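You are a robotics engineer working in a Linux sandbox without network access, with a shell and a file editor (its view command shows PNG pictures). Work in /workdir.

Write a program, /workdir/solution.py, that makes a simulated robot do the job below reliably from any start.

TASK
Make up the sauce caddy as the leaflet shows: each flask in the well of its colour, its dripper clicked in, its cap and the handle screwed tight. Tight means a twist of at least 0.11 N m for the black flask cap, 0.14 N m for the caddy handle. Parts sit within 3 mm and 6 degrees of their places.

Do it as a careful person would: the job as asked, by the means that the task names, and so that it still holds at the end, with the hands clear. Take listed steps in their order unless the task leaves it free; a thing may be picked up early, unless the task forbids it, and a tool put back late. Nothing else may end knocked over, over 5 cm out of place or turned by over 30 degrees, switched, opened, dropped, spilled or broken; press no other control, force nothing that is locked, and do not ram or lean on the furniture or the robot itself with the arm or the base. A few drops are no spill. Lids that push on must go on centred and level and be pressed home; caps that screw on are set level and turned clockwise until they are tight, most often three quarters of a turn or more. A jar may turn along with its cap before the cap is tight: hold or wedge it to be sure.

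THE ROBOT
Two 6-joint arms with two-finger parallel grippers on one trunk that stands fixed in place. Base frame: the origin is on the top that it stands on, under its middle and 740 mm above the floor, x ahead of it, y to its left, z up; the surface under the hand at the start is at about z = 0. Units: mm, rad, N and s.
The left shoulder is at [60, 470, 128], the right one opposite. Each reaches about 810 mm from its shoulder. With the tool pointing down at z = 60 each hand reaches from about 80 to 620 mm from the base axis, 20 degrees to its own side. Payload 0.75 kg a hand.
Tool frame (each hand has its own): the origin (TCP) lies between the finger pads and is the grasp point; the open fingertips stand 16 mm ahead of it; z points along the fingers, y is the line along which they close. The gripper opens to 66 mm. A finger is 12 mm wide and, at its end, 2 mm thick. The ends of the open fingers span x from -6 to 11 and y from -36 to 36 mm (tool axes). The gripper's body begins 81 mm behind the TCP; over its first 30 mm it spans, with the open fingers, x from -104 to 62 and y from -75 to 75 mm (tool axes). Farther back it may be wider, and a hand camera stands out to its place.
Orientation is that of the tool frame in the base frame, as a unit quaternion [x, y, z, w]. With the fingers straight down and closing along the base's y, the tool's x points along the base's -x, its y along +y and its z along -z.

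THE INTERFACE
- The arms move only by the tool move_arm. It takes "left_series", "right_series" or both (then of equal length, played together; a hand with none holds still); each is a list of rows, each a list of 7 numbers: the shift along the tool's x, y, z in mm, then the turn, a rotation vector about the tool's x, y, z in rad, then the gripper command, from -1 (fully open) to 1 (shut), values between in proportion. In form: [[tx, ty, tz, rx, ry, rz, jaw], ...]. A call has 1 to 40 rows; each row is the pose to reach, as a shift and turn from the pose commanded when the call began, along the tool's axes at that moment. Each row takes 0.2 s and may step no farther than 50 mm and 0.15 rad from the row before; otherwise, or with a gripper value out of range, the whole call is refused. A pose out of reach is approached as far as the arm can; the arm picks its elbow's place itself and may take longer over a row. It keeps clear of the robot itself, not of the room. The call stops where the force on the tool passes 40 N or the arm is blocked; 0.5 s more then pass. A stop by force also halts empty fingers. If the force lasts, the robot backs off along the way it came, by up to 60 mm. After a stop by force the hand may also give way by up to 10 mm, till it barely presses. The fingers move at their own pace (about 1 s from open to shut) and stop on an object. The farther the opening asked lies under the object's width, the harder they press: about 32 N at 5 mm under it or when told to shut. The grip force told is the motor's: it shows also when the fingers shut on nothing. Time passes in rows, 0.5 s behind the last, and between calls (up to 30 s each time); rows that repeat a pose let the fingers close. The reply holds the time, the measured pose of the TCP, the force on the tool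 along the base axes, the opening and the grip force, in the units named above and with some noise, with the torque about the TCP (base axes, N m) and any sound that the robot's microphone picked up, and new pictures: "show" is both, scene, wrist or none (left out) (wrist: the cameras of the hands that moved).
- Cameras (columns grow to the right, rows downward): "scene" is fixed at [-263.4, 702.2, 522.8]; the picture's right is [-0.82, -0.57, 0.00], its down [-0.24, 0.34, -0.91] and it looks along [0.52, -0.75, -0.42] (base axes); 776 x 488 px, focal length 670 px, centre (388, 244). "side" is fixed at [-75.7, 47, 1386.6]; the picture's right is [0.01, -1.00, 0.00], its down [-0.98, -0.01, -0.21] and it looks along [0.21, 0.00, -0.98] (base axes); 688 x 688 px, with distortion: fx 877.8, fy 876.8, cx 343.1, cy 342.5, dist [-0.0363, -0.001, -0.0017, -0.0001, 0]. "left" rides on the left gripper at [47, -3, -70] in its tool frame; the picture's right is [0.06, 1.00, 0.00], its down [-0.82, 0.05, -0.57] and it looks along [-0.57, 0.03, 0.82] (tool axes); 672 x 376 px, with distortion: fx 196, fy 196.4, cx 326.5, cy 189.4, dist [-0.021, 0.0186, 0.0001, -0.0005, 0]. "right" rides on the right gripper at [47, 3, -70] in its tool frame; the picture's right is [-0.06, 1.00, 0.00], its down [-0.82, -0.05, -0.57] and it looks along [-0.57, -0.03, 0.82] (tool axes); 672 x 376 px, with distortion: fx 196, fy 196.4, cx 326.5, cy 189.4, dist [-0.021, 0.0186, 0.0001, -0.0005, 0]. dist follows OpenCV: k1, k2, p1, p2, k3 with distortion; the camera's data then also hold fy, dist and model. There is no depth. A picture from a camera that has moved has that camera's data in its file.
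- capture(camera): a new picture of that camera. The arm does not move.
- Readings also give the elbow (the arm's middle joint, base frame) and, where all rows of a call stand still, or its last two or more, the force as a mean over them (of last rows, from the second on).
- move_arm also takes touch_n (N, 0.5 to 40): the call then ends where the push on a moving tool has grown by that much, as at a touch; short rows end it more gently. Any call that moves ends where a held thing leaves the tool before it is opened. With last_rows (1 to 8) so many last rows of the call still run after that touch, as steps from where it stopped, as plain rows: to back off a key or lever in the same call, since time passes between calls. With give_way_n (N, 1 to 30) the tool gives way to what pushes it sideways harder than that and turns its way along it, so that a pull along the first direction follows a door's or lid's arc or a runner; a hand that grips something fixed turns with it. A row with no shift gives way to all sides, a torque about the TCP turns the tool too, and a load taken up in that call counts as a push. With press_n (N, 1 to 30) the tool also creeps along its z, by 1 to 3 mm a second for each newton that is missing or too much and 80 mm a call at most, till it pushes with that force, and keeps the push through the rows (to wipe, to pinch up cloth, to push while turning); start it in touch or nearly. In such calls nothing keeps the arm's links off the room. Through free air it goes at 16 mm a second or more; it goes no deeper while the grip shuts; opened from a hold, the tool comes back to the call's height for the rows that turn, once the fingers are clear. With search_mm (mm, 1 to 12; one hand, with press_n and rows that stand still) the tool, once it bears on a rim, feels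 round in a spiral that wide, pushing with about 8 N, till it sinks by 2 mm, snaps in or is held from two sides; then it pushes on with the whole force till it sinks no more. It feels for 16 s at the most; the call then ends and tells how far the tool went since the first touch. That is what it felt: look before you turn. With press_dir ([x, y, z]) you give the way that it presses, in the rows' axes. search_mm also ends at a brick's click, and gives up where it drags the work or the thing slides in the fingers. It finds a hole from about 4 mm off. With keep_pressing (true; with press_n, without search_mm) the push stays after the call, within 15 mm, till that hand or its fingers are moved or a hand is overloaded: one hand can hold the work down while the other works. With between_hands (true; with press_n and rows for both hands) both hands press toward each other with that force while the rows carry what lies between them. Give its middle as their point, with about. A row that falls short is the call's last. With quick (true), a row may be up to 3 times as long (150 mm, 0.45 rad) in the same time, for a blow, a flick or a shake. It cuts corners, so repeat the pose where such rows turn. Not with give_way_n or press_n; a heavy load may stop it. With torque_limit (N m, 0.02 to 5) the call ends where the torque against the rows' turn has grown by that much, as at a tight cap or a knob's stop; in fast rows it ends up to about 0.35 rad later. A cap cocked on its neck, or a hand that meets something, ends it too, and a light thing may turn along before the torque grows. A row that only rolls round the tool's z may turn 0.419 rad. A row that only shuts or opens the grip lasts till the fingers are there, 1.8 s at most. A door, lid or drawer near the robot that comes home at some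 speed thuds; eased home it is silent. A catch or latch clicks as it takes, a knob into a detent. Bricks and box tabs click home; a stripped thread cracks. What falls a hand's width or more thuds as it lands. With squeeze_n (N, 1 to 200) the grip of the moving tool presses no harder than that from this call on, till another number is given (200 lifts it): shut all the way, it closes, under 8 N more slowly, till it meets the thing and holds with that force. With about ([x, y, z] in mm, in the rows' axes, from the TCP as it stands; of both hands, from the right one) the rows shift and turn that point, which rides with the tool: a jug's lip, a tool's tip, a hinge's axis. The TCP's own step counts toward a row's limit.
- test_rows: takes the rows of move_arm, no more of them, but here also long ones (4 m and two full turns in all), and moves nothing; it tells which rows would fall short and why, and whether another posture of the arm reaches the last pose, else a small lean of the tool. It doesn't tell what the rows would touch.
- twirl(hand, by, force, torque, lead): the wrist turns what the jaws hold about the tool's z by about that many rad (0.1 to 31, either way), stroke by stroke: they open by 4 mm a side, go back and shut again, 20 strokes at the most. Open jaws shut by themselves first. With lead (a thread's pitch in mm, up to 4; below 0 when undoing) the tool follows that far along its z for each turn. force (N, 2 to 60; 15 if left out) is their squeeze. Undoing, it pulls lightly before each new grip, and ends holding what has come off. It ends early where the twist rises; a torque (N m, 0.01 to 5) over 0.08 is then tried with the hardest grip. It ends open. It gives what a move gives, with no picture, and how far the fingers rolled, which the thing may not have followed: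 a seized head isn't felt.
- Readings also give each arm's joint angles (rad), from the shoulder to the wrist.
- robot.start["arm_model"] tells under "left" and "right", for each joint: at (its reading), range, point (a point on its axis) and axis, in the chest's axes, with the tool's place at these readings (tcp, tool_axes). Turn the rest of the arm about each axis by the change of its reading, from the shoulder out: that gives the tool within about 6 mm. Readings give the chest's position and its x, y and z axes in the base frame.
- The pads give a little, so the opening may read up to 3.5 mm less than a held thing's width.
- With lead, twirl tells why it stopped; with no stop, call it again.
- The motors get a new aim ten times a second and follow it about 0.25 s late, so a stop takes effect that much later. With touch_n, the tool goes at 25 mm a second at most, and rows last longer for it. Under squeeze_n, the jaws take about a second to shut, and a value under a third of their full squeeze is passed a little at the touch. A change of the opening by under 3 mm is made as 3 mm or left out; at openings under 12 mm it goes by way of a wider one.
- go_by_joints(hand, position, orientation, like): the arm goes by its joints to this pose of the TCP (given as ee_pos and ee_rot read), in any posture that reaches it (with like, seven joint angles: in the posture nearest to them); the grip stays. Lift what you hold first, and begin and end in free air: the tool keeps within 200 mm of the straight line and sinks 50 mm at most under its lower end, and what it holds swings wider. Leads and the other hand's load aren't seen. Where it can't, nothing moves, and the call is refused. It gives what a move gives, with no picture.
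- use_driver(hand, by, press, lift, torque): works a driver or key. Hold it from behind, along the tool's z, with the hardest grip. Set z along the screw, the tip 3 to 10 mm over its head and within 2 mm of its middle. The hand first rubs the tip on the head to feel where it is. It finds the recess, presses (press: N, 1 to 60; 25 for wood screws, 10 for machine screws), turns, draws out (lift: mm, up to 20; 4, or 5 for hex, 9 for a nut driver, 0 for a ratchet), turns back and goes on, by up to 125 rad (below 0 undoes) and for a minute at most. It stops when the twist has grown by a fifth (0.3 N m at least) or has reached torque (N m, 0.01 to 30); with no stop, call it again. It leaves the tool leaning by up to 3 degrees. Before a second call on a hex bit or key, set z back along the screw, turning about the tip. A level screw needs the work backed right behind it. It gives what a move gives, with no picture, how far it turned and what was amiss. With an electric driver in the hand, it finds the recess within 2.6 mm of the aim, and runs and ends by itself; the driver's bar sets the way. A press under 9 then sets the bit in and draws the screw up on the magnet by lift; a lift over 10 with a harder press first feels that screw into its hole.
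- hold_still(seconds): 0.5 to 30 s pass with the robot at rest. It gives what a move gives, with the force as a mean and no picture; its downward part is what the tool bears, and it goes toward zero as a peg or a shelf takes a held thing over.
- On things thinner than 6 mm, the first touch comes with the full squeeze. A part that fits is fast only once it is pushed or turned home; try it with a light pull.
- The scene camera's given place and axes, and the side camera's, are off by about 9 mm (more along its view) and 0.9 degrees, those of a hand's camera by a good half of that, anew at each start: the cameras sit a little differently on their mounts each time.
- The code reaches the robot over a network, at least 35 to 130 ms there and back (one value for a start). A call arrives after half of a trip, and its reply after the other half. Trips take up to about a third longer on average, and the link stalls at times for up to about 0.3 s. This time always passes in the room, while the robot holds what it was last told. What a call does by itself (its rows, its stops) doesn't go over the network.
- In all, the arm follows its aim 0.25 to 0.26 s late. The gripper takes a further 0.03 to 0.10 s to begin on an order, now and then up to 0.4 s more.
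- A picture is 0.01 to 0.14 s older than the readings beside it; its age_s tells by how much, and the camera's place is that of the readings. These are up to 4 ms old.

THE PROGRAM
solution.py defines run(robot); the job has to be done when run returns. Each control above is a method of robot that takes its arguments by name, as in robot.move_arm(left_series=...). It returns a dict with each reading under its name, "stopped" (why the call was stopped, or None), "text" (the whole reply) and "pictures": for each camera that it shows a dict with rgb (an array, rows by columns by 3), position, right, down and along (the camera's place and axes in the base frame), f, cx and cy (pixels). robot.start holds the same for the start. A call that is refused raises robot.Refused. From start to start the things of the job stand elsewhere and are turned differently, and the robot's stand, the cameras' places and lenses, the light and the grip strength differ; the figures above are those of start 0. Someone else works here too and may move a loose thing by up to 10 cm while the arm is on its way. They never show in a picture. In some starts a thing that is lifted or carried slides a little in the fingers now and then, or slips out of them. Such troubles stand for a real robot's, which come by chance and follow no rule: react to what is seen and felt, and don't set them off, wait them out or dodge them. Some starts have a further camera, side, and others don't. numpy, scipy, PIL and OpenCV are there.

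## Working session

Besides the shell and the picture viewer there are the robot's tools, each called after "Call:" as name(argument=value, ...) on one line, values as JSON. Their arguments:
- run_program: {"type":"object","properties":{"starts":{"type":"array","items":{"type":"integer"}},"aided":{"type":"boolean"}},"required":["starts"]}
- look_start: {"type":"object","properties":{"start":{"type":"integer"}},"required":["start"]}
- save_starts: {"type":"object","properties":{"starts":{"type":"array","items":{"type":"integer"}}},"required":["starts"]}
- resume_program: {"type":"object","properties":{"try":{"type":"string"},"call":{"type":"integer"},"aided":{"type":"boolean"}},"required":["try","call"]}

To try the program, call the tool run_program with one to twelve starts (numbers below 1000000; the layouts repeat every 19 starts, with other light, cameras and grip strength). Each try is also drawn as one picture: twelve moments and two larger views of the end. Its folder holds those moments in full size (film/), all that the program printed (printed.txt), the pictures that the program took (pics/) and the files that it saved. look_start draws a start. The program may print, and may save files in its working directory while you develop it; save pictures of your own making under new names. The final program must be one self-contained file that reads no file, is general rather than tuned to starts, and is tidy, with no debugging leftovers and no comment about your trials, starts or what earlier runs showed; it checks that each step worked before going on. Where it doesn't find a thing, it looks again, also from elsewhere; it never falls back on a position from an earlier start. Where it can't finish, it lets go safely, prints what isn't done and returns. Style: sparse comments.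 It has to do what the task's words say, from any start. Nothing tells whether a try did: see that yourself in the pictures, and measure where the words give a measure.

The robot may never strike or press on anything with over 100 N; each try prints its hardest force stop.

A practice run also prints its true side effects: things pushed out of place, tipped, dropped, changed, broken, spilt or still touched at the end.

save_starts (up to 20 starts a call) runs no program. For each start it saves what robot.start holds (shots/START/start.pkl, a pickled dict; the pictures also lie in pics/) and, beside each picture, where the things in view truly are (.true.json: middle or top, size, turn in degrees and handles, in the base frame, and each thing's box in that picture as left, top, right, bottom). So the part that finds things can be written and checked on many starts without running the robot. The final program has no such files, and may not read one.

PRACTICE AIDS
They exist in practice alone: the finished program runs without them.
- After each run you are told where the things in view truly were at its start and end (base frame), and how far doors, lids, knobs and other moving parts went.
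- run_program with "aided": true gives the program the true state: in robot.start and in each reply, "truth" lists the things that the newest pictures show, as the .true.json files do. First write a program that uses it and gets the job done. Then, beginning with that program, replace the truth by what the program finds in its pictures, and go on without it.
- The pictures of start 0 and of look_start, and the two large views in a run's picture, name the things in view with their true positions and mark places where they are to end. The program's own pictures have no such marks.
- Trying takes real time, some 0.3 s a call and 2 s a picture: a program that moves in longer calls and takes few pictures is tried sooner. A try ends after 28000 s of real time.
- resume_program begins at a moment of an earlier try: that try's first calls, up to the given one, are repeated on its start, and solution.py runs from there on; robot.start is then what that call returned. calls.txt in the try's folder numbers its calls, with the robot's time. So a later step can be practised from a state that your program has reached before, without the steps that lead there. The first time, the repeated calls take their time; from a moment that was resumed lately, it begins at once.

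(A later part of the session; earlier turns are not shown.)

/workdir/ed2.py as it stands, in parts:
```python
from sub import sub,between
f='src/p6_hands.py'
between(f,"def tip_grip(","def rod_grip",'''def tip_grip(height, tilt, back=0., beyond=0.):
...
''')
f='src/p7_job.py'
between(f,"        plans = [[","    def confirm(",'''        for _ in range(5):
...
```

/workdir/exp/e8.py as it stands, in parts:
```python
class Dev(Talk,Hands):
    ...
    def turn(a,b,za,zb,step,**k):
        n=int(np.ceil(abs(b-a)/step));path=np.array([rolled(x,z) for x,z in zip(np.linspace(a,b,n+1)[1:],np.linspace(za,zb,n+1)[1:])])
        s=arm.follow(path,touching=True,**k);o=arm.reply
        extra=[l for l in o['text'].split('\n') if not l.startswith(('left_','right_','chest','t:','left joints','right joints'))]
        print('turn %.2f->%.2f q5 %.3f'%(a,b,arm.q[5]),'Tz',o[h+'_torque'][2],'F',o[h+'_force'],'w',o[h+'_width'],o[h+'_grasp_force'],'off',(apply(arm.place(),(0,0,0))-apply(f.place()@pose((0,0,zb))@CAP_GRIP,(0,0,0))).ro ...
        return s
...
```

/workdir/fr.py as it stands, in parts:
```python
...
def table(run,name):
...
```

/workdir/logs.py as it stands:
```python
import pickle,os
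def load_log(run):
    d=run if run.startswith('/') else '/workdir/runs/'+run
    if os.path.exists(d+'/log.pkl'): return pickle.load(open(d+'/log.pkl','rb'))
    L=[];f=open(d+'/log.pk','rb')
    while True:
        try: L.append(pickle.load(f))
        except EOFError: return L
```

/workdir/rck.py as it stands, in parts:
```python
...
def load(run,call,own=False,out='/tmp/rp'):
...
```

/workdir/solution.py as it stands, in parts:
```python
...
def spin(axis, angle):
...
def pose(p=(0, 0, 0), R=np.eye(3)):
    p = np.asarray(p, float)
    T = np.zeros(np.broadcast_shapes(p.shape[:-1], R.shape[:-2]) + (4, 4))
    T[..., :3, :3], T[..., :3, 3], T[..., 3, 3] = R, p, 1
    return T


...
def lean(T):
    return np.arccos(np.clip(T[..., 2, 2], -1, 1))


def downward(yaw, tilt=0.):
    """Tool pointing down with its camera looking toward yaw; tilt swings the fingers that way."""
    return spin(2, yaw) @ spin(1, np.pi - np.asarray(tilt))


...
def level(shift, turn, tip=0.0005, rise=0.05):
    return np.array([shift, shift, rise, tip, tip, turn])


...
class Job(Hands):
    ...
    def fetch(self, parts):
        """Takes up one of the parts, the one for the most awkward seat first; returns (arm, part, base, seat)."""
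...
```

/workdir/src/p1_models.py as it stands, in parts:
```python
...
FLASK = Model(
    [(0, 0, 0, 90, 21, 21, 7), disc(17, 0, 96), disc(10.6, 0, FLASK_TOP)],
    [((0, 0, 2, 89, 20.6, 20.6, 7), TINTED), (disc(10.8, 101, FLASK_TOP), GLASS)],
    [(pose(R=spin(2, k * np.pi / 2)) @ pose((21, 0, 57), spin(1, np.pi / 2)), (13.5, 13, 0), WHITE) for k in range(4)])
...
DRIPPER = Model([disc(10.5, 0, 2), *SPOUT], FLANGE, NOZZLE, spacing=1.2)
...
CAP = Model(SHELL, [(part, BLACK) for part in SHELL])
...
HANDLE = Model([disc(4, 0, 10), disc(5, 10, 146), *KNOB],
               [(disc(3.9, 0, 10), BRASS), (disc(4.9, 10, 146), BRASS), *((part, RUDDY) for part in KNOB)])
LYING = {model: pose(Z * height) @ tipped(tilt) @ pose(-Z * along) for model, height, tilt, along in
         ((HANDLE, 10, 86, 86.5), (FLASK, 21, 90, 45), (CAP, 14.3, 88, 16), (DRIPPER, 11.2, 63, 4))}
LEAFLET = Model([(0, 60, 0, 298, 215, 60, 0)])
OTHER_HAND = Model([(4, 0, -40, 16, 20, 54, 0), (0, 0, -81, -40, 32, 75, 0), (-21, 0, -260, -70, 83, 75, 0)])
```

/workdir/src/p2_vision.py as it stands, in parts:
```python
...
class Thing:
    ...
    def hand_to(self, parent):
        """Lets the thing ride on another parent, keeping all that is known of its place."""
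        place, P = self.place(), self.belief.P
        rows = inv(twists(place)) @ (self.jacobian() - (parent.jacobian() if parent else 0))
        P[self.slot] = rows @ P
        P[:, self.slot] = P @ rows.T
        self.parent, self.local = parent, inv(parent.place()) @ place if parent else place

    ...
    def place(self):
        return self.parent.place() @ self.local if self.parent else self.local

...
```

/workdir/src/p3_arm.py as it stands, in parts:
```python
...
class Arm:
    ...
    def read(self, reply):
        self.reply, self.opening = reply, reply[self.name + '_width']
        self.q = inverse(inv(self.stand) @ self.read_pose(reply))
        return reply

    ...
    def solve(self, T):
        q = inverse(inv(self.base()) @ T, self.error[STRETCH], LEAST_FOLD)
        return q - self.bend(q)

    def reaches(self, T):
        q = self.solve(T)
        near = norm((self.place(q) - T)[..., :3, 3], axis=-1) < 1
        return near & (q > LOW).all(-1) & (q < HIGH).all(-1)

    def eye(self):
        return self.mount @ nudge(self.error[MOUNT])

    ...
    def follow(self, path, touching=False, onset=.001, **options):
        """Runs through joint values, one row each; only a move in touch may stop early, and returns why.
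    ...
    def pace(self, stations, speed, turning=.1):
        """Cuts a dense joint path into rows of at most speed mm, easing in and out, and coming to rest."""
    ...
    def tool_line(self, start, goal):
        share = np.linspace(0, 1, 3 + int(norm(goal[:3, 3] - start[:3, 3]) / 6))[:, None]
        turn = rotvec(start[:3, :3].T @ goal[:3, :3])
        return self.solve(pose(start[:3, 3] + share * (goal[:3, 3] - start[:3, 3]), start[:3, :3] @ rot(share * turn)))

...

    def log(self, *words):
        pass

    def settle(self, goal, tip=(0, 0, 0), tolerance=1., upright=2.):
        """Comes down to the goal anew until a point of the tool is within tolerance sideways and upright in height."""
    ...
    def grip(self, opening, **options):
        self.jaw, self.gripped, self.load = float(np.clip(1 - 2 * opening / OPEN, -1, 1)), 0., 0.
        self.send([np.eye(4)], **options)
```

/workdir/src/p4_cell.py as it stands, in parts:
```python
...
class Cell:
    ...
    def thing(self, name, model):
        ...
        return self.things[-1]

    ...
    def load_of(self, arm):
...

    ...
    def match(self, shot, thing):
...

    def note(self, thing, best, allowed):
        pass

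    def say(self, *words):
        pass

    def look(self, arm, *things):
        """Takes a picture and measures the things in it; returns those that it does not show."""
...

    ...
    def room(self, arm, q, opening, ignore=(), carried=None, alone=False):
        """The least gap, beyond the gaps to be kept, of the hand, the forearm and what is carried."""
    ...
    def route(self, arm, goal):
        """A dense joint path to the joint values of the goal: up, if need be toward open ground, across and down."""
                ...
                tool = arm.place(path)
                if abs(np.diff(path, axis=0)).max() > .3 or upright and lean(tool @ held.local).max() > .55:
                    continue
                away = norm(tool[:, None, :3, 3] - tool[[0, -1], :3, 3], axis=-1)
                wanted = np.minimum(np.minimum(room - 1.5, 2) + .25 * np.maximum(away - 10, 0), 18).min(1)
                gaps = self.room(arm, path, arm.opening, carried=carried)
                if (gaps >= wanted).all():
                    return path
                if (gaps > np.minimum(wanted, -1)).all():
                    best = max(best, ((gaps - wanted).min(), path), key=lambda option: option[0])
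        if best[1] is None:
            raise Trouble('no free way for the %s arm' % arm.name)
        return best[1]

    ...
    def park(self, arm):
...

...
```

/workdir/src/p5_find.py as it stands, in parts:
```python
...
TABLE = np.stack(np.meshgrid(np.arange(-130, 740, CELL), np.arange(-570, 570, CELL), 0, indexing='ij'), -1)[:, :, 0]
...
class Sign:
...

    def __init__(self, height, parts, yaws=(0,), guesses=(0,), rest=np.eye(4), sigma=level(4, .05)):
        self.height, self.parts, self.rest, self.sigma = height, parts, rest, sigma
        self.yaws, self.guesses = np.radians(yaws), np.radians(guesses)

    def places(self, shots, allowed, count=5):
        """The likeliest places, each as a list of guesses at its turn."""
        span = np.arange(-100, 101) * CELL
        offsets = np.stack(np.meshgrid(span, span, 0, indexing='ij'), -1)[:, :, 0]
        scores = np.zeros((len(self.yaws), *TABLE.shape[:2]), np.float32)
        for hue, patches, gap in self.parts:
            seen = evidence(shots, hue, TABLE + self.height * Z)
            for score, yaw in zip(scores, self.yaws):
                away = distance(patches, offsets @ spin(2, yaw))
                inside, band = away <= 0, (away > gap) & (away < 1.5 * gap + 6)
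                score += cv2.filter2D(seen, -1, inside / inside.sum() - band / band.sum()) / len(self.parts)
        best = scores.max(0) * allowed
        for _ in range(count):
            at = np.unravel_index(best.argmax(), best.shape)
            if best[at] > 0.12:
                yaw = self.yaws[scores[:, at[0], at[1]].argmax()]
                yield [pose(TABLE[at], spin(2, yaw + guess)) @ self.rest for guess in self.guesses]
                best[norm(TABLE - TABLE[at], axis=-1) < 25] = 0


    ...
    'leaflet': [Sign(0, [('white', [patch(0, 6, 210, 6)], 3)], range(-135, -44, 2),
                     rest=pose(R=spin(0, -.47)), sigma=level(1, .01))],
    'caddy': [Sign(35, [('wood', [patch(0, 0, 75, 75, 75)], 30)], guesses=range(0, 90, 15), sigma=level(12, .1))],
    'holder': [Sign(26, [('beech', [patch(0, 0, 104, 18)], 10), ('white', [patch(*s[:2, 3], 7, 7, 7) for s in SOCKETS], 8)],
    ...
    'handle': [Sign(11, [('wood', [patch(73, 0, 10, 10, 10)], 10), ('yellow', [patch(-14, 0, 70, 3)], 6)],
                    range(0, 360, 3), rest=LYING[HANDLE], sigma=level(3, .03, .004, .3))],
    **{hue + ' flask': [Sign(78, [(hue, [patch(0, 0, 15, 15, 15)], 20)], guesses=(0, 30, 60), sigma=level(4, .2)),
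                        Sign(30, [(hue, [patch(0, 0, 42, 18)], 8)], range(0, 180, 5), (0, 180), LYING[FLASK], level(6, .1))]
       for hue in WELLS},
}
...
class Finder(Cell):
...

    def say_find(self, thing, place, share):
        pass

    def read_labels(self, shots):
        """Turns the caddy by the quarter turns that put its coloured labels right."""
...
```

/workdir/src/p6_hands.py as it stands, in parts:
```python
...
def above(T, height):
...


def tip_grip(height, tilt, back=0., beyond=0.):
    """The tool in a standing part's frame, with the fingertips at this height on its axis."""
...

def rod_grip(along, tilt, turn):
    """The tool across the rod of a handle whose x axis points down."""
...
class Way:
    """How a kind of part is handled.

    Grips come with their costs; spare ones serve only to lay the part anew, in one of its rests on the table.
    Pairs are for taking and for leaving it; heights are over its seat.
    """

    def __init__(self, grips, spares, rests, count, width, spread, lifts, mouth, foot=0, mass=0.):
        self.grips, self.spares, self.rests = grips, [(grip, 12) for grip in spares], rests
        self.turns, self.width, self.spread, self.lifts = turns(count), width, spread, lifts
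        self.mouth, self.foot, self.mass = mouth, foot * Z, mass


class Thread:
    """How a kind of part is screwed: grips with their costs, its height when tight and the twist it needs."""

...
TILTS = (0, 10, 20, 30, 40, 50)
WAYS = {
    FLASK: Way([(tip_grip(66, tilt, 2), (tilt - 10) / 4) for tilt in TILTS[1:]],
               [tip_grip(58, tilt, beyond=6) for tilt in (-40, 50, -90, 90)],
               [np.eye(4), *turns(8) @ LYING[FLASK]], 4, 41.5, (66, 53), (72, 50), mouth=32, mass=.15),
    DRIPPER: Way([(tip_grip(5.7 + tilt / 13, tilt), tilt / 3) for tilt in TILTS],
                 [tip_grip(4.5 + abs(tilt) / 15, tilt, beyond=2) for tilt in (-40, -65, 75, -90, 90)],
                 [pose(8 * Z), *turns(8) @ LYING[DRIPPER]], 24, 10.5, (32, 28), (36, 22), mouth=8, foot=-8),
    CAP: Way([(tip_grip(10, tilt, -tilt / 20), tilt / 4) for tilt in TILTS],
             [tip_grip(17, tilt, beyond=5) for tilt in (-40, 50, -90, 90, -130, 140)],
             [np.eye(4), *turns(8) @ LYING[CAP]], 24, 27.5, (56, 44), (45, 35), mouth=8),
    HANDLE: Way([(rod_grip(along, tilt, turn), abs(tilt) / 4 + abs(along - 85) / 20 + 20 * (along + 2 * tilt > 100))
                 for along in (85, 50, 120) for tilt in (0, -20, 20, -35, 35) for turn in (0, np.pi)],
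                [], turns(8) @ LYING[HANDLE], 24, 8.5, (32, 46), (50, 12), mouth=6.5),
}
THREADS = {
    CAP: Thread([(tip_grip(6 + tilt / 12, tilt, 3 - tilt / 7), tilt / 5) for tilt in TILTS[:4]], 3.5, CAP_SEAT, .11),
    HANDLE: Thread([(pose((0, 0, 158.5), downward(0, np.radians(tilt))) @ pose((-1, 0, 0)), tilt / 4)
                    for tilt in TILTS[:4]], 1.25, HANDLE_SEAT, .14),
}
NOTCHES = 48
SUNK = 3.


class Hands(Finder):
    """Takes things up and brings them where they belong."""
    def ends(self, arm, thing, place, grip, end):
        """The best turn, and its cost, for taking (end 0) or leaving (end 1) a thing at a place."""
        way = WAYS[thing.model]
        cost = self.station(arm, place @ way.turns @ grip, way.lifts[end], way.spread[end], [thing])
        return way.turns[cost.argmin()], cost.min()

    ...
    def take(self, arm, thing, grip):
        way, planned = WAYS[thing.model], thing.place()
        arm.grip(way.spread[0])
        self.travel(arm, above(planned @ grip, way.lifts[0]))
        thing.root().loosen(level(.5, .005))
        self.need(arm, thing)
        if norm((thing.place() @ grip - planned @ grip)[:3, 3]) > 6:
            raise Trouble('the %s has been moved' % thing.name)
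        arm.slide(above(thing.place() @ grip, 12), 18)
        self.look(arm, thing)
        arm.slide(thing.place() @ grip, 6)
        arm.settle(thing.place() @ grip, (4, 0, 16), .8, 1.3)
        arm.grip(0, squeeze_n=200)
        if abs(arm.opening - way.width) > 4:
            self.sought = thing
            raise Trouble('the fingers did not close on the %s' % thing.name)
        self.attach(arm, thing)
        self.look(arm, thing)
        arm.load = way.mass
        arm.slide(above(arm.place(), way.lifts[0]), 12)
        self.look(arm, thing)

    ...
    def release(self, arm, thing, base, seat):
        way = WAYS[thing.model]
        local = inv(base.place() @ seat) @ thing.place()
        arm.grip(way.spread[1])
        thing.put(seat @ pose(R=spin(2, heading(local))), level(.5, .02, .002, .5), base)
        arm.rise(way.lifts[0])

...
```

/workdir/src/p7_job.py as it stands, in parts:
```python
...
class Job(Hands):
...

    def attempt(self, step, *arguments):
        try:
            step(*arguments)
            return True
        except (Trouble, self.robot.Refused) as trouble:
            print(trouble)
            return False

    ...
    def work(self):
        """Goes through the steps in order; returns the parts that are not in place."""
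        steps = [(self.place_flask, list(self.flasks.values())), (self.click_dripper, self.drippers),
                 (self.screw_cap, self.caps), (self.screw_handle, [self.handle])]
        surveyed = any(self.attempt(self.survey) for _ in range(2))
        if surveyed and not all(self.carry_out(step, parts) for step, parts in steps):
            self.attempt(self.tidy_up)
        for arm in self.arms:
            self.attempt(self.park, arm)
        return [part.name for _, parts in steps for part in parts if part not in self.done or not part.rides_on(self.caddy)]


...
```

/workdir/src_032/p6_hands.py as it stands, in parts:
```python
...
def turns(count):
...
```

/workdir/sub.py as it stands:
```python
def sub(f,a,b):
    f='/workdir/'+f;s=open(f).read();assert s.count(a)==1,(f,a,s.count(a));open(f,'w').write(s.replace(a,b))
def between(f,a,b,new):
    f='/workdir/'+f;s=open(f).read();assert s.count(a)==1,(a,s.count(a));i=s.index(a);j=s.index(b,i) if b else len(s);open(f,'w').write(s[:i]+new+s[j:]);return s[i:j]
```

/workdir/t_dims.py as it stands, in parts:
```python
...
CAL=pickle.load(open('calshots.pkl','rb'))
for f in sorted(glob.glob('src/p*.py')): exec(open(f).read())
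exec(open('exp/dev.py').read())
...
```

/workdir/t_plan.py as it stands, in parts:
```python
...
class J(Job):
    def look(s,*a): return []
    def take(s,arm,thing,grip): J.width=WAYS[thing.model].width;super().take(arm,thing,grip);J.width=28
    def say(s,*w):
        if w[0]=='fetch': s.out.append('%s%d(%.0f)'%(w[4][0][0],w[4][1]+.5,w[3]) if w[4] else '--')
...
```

```bash
cd /workdir && export OMP_NUM_THREADS=1 OPENBLAS_NUM_THREADS=1; cp -r src src_036 && cat > ed1.py <<'E'
from sub import *
import re,glob
sub('src/p3_arm.py','''    def log(self, *words):
        pass

''','')
sub('src/p4_cell.py','''    def note(self, thing, best, allowed):
        pass

    def say(self, *words):
        pass

''','')
sub('src/p5_find.py','''    def say_find(self, thing, place, share):
        pass

''','')
for f in glob.glob('src/p*.py'):
    L=open(f).read().split('\n')
    L=[l+'  #dev' if re.match(r'\s*(self\.(say|say_find|note|log)\(|thing\.match =|allowed = (None|slack)|before = \(thing)',l) else l for l in L]
    open(f,'w').write('\n'.join(L))
sub('src/p4_cell.py','if (gaps > np.minimum(wanted, -1)).all():','if gaps.min() > min(room.min() - 1.5, -1):')
# signs with several rests
sub('src/p5_find.py','''    def __init__(self, height, parts, yaws=(0,), guesses=(0,), rest=np.eye(4), sigma=level(4, .05)):
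        self.height, self.parts, self.rest, self.sigma = height, parts, rest, sigma
        self.yaws, self.guesses = np.radians(yaws), np.radians(guesses)
''','''    def __init__(self, height, parts, yaws=(0,), rests=turns(1), sigma=level(4, .05)):
        self.height, self.parts, self.yaws, self.rests, self.sigma = height, parts, np.radians(yaws), rests, sigma
''')
sub('src/p5_find.py','"""The likeliest places, each as a list of guesses at its turn."""','"""The likeliest places, each in all the rests that look alike from above."""')
sub('src/p5_find.py','yield [pose(TABLE[at], spin(2, yaw + guess)) @ self.rest for guess in self.guesses]','yield pose(TABLE[at], spin(2, yaw)) @ self.rests')
sub('src/p5_find.py','rest=pose(R=spin(0, -.47)), sigma=level(1, .01))]','[pose(R=spin(0, -.47))], level(1, .01))]')
sub('src/p5_find.py','guesses=range(0, 90, 15)','rests=turns(24)[:6]')
sub('src/p5_find.py','rest=LYING[HANDLE], sigma=level(3, .03, .004, .3))]','[LYING[HANDLE]], level(3, .03, .004, .3))]')
sub('src/p5_find.py','guesses=(0, 30, 60)','rests=turns(12)[:3]')
sub('src/p5_find.py',"range(0, 180, 5), (0, 180), LYING[FLASK], level(6, .1))]","range(0, 180, 5),\n                             [*turns(2) @ LYING[FLASK], *turns(2) @ FLASK_ON_BEVEL], level(6, .1))]")
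sub('src/p1_models.py','LEAFLET = Model','FLASK_ON_BEVEL = pose(6 * Z) @ LYING[FLASK] @ turns(8)[1]\nLEAFLET = Model')
sub('src/p6_hands.py','''    Grips come with their costs; spare ones serve only to lay the part anew, in one of its rests on the table.
    Pairs are for taking and for leaving it; heights are over its seat.
    """

    def __init__(self, grips, spares, rests, count, width, spread, lifts, mouth, foot=0, mass=0.):
        self.grips, self.spares, self.rests = grips, [(grip, 12) for grip in spares], rests
        self.turns, self.width, self.spread, self.lifts = turns(count), width, spread, lifts
        self.mouth, self.foot, self.mass = mouth, foot * Z, mass
''','''    Grips come with their costs; spare ones serve only to lay the part anew, in one of its rests on the table.
    Spreads and lifts are for taking and for leaving it; the last spread is for a part that lies.
    """

    def __init__(self, grips, spares, rests, count, widths, spreads, lifts, mouth, foot=0, mass=0.):
        self.grips, self.spares, self.rests = grips, [(grip, 12) for grip in spares], rests
        self.turns, self.widths, self.spreads, self.lifts = turns(count), np.array(widths), spreads, lifts
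        self.mouth, self.foot, self.mass = mouth, foot * Z, mass

    def spread(self, place, end=0):
        return self.spreads[end if lean(place) < 1 else -1]
''')
between('src/p6_hands.py','WAYS = {','THREADS = {','''WAYS = {
    FLASK: Way(
        grips=[(tip_grip(66, tilt, 2), (tilt - 10) / 4) for tilt in TILTS[1:]],
        spares=[*(tip_grip(58, tilt, beyond=6) for tilt in (-40, 50, -90, 90)),
                *(turns(8)[1] @ tip_grip(58, tilt, beyond=9) for tilt in (-40, 50, -90, 90))],
        rests=[np.eye(4), *turns(8) @ LYING[FLASK]],
        count=4, widths=[41.5, 53], spreads=(66, 53, 66), lifts=(72, 50), mouth=32, mass=.15),
    DRIPPER: Way(
        grips=[(tip_grip(5.7 + tilt / 13, tilt), tilt / 3) for tilt in TILTS],
        spares=[tip_grip(min(4.5 + abs(tilt) / 15, 10.5), tilt, beyond=2) for tilt in (-40, -65, 75, -90, 90, -115, 115)],
        rests=[pose(8 * Z), *turns(8) @ LYING[DRIPPER]],
        count=24, widths=[10.5], spreads=(32, 28, 28), lifts=(36, 22), mouth=8, foot=-8),
    CAP: Way(
        grips=[(tip_grip(10, tilt, -tilt / 20), tilt / 4) for tilt in TILTS],
        spares=[tip_grip(17, tilt, beyond=5) for tilt in (-40, 50, -90, 90, -130, 140)],
        rests=[np.eye(4), *turns(8) @ LYING[CAP]],
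        count=24, widths=[27.5], spreads=(56, 44, 37), lifts=(45, 35), mouth=8),
    HANDLE: Way(
        grips=[(rod_grip(along, tilt, turn), abs(tilt) / 4 + abs(along - 85) / 20 + 20 * (along + 2 * tilt > 100))
               for along in (85, 50, 120) for tilt in (0, -20, 20, -35, 35) for turn in (0, np.pi)],
        spares=[], rests=turns(8) @ LYING[HANDLE],
        count=24, widths=[8.5], spreads=(32, 46, 32), lifts=(50, 12), mouth=6.5),
}
''')
sub('src/p6_hands.py','way.lifts[end], way.spread[end], [thing])','way.lifts[end], way.spread(place, end), [thing])')
sub('src/p6_hands.py','''        arm.grip(way.spread[0])
        self.travel''','''        arm.grip(way.spread(planned))
        self.travel''')
sub('src/p6_hands.py','if abs(arm.opening - way.width) > 4:','if abs(arm.opening - way.widths).min() > 4:')
sub('src/p6_hands.py','arm.grip(way.spread[1])','arm.grip(way.spreads[1])')
sub('src/p6_hands.py','arm.grip(way.spread[0])','arm.grip(max(way.spread(place), arm.opening + 9))')
sub('t_plan.py','WAYS[thing.model].width;','WAYS[thing.model].widths[0];')
sub('t_plan.py','    def look(s,*a): return []','    def look(s,*a): return []\n    def note(s,*a): pass\n    def say_find(s,*a): pass')
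E
python ed1.py && cat > build.py <<'E'
import sys,glob
parts=sorted(glob.glob('src/p*.py'))
s=''.join(open(f).read() for f in parts)
if len(sys.argv)==1: s='\n'.join(l for l in s.split('\n') if not l.endswith('#dev'))
for f in sys.argv[1:]: s+='\n\n'+open(f).read()
open('solution.py','w').write(s.rstrip()+'\n')
compile(s,'solution.py','exec')
E
python build.py exp/full.py && cat > t_84.py <<'E'
from rck import *
import sys
for r,call in (('036_start81',359),('036_start86',655),('036_start93',143),('036_start84',650)):
    g,c,L=load(r,call);globals().update(g);del L
    c.say=print
    c.take=lambda *a:sys.exit()
    if r[-2:]=='84':
        arm=c.arms[1];print(len(c.route(arm,arm.solve(pose((270,-440,310),downward(0))))));continue
    t=[t for t in c.things if t.model in WAYS and not t.parent and t.model is not HANDLE and lean(t.local)>.3][0]
    try: c.fetch([t])
    except SystemExit: pass
    except Trouble as e: print(e)
E
python t_84.py; tail -25 t_plan.py
```

```text
fetch dripper green flask inf None
the dripper is out of reach
fetch cap yellow flask inf None
relay cap 90.32538184795672 right 90.0 [  -0.     -1.      0.03  340.   -134.01   13.74] 33.03613797960468 32.02060593491264
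fetch yellow flask caddy inf None
the yellow flask is out of reach
66
    h=c.handle;(caddy,seat),=c.seats(h);out=c.out
    arm,grip,run_=c.strokes(h,apply(caddy.place(),seat[:3,3]));out.append('S%s%d/%d'%(arm.name[0],180.5-np.degrees(lean(grip)),len(run_)-2))
    giver=c.other(arm);meeting = pose((280, 0, 310), spin(0, -arm.side * np.pi / 4)) @ pose((0, 0, -160))
    for _ in range(3):
        p=c.plan(h,h.place(),meeting,[giver]);out.append('c%.0f'%p[0])
        if p[0]<20: break
        c.relay(h,meeting,[giver])
    c.take(giver,h,p[2]);c.pass_handle(giver,meeting,grip);c.tidy_up();out.append('laid')
if __name__=='__main__':
  mode=sys.argv[1];rng=np.random.default_rng(1)
  for n in map(int,sys.argv[2:]):
    c=fresh(n);t0=time.time();groups=[list(c.flasks.values()),c.drippers,c.caps];k='fdch'.index(mode[0])
    try:
        for g in groups[:k]: skip(c,g)
        if k==3:
            if c.handle.local is not None: handle(c)
        else:
            p=[p for p in groups[k] if p.local is not None][rng.integers(2)];p0=p.place()[:3,3]*(1,1,0)
            rest={'f':LYING[FLASK],'d':pose(8.7*Z)@tipped(115)@pose(-4*Z),'c':LYING[CAP],'cu':pose(32.6*Z)@tipped(180)}[mode]
            while True:
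                T=pose(p0+rng.normal(size=3)*(55,55,0),spin(2,rng.uniform(0,7)))@rest
                if c.clearance(apply(T,skin(p.model)[:,:3]),p).min()>0: break
            skip(c,[q for q in groups[k] if q is not p]);p.put(T,np.zeros(6));c.out.append('at %d,%d gap %d'%(*T[:2,3],c.clearance(apply(T,skin(p.model)[:,:3]),p).min()));c.leave(*c.fetch([p]))
    except Trouble as e: c.out.append('ERR '+repr(e))
    print(n,'%.0fs'%(time.time()-t0),' '.join(c.out),flush=True)
```

```bash
cd /workdir && export OMP_NUM_THREADS=1 OPENBLAS_NUM_THREADS=1; cat > t_84.py <<'E'
from rck import *
import sys
for r,call in (('036_start81',359),):
    g,c,L=load(r,call);globals().update(g);del L
    t=[t for t in c.things if t.model in WAYS and not t.parent and t.model is not HANDLE and lean(t.local)>.3][0]
    way=WAYS[t.model];arm=c.arms[1];print(c.leaflet.place())
    for grip,cost in way.spares:
        tools=t.place()@way.turns@grip
        ok=arm.reaches(tools)
        print(np.degrees(lean(grip)),c.room(arm,arm.solve(tools[ok]),28,[t],alone=True).round(),c.room(arm,arm.solve(tools[ok]),28,[t,c.leaflet],alone=True).round())
E
python t_84.py; (python t_plan.py d 0 1 2 3 4 5 6 7 8 9 10 11 > /tmp/d.txt &  python t_plan.py c 0 1 2 3 4 5 6 7 8 9 > /tmp/c.txt; wait); cut -c1-150 /tmp/d.txt /tmp/c.txt
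```

```text
[[ -0.09   0.89   0.45 530.  ]
 [ -1.    -0.08  -0.04 -57.  ]
 [  0.    -0.45   0.89   0.  ]
 [  0.     0.     0.     1.  ]]
140.0 [] []
115.0 [-87.] [-87.]
105.0 [ -61.  -60.  -56.  -60.  -82. -103. -127.] [   1.  -15.  -37.  -60.  -82. -103. -127.]
90.00000000000001 [ -69.  -42.  -13.  -14.  -16.  -16.  -37.  -64.  -89. -124. -153.] [ -69.  -42.  -13.   -6.   -2.    1.  -37.  -64.  -89. -124. -153.]
90.0 [ -56.  -57.  -55.  -31.  -59.  -86. -111. -146.  -64.  -56.  -57.  -57.] [   1.   -1.   -5.  -31.  -59.  -86. -111. -146.  -64.  -36.   -8.   -2.]
65.00000000000004 [-149. -129.  -99.  -73.  -45.  -26.   -8.   -4.   -0.    3.   -9.  -11.  -40.  -68.  -92. -124. -146.] [-149. -129.  -99.  -73.  -45.  -26.   -8.   -4.   -0.    3.   -9.  -11.  -40.  -68.  -92. -124. -146.]
65.0 [ -16.  -14.  -13.  -12.  -19.  -55.  -88. -117. -153. -179. -183. -159. -124.  -93.  -61.  -27.   -9.  -12.  -13.] [   3.    0.   -4.  -12.  -19.  -55.  -88. -117. -153. -179. -183. -159. -124.  -93.  -61.  -27.   -9.   -4.   -0.]
0 17s at 343,-103 gap 8 -- ERR Trouble('the dripper is out of reach')
1 23s at 114,-175 gap 58 -- RELAY[115 r115 -> 340,-146 lean63 h33 o27] r20(14)
2 20s at 424,-47 gap 70 -- RELAY[115 r90 -> 140,96 lean63 h35 o32] l20(16)
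3 23s at 258,-153 gap 49 -- RELAY[115 r90 -> 390,-3 lean63 h33 o25] l20(13)
4 30s at 330,-170 gap 4 -- RELAY[115 r115 -> 143,-200 lean63 h33 o24] r20(12)
5 34s at 221,-270 gap 30 -- RELAY[115 r115 -> 286,100 lean63 h36 o24] l20(12)
6 36s at 371,-32 gap 21 -- RELAY[115 r90 -> 293,-50 lean63 h36 o25] l20(12)
7 36s at 406,-192 gap 5 -- RELAY[115 r115 -> 242,-152 lean63 h39 o24] r20(12)
8 40s at 225,-126 gap 16 -- ERR Trouble('the dripper is out of reach')
9 37s at 409,-100 gap 3 -- RELAY[115 r90 -> 190,-53 lean63 h34 o26] r30(13)
10 38s at 250,-218 gap 3 -- ERR Trouble('the dripper is out of reach')
11 34s at 337,-58 gap 4 -- ERR Trouble('the dripper is out of reach')
0 0s at 193,-211 gap 36 r50(17)
1 18s at 1,-217 gap 117 -- RELAY[88 r50 -> 290,150 lean0 h32 o1] l0(0)
2 39s at 462,-98 gap 31 -- RELAY[88 r90 -> 378,-38 lean88 h33 o36] -- RELAY[88 r40 -> 140,-50 lean0 h36 o1] l0(0)
3 17s at 76,-271 gap 80 -- RELAY[88 r50 -> 390,50 lean0 h31 o1] l0(0)
4 23s at 137,-338 gap 11 -- RELAY[88 r140 -> 155,-200 lean88 h34 o31] r50(16)
5 28s at 245,-249 gap 7 -- RELAY[88 r40 -> 140,-100 lean0 h34 o1] r0(0)
6 28s at 221,-355 gap 28 -- RELAY[88 r50 -> 190,-50 lean0 h31 o4] l0(2)
7 1s at 512,64 gap 6 l50(17)
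8 29s at 403,-314 gap 80 -- RELAY[88 r40 -> 390,-250 lean0 h33 o1] r0(0)
9 28s at 179,-267 gap 57 -- RELAY[88 r40 -> 140,-50 lean0 h31 o6] l0(3)
```

```bash
cd /workdir && cat > ed1.py <<'E'
from sub import *
sub('src/p7_job.py','''    def attempt(self, step, *arguments):''','''    def withdraw(self, arm):
        """Parks an arm; what it could not put away is first lowered onto whatever is below."""
        part = self.load_of(arm)
        if part:
            path = arm.tool_line(arm.place(), above(arm.place(), -arm.place()[2, 3]))
            free = self.room(arm, path, arm.opening, carried=(part.model, part.local)) > -4
            arm.follow(arm.pace(path[:max(2, free.argmin())], 8), touching=True)
            arm.grip(arm.opening + 20)
            part.hand_to(None)
        self.park(arm)

    def attempt(self, step, *arguments):''')
sub('src/p7_job.py','self.attempt(self.park, arm)','self.attempt(self.withdraw, arm)')
E
python ed1.py && python build.py exp/full.py
```

```text
(no output)
```

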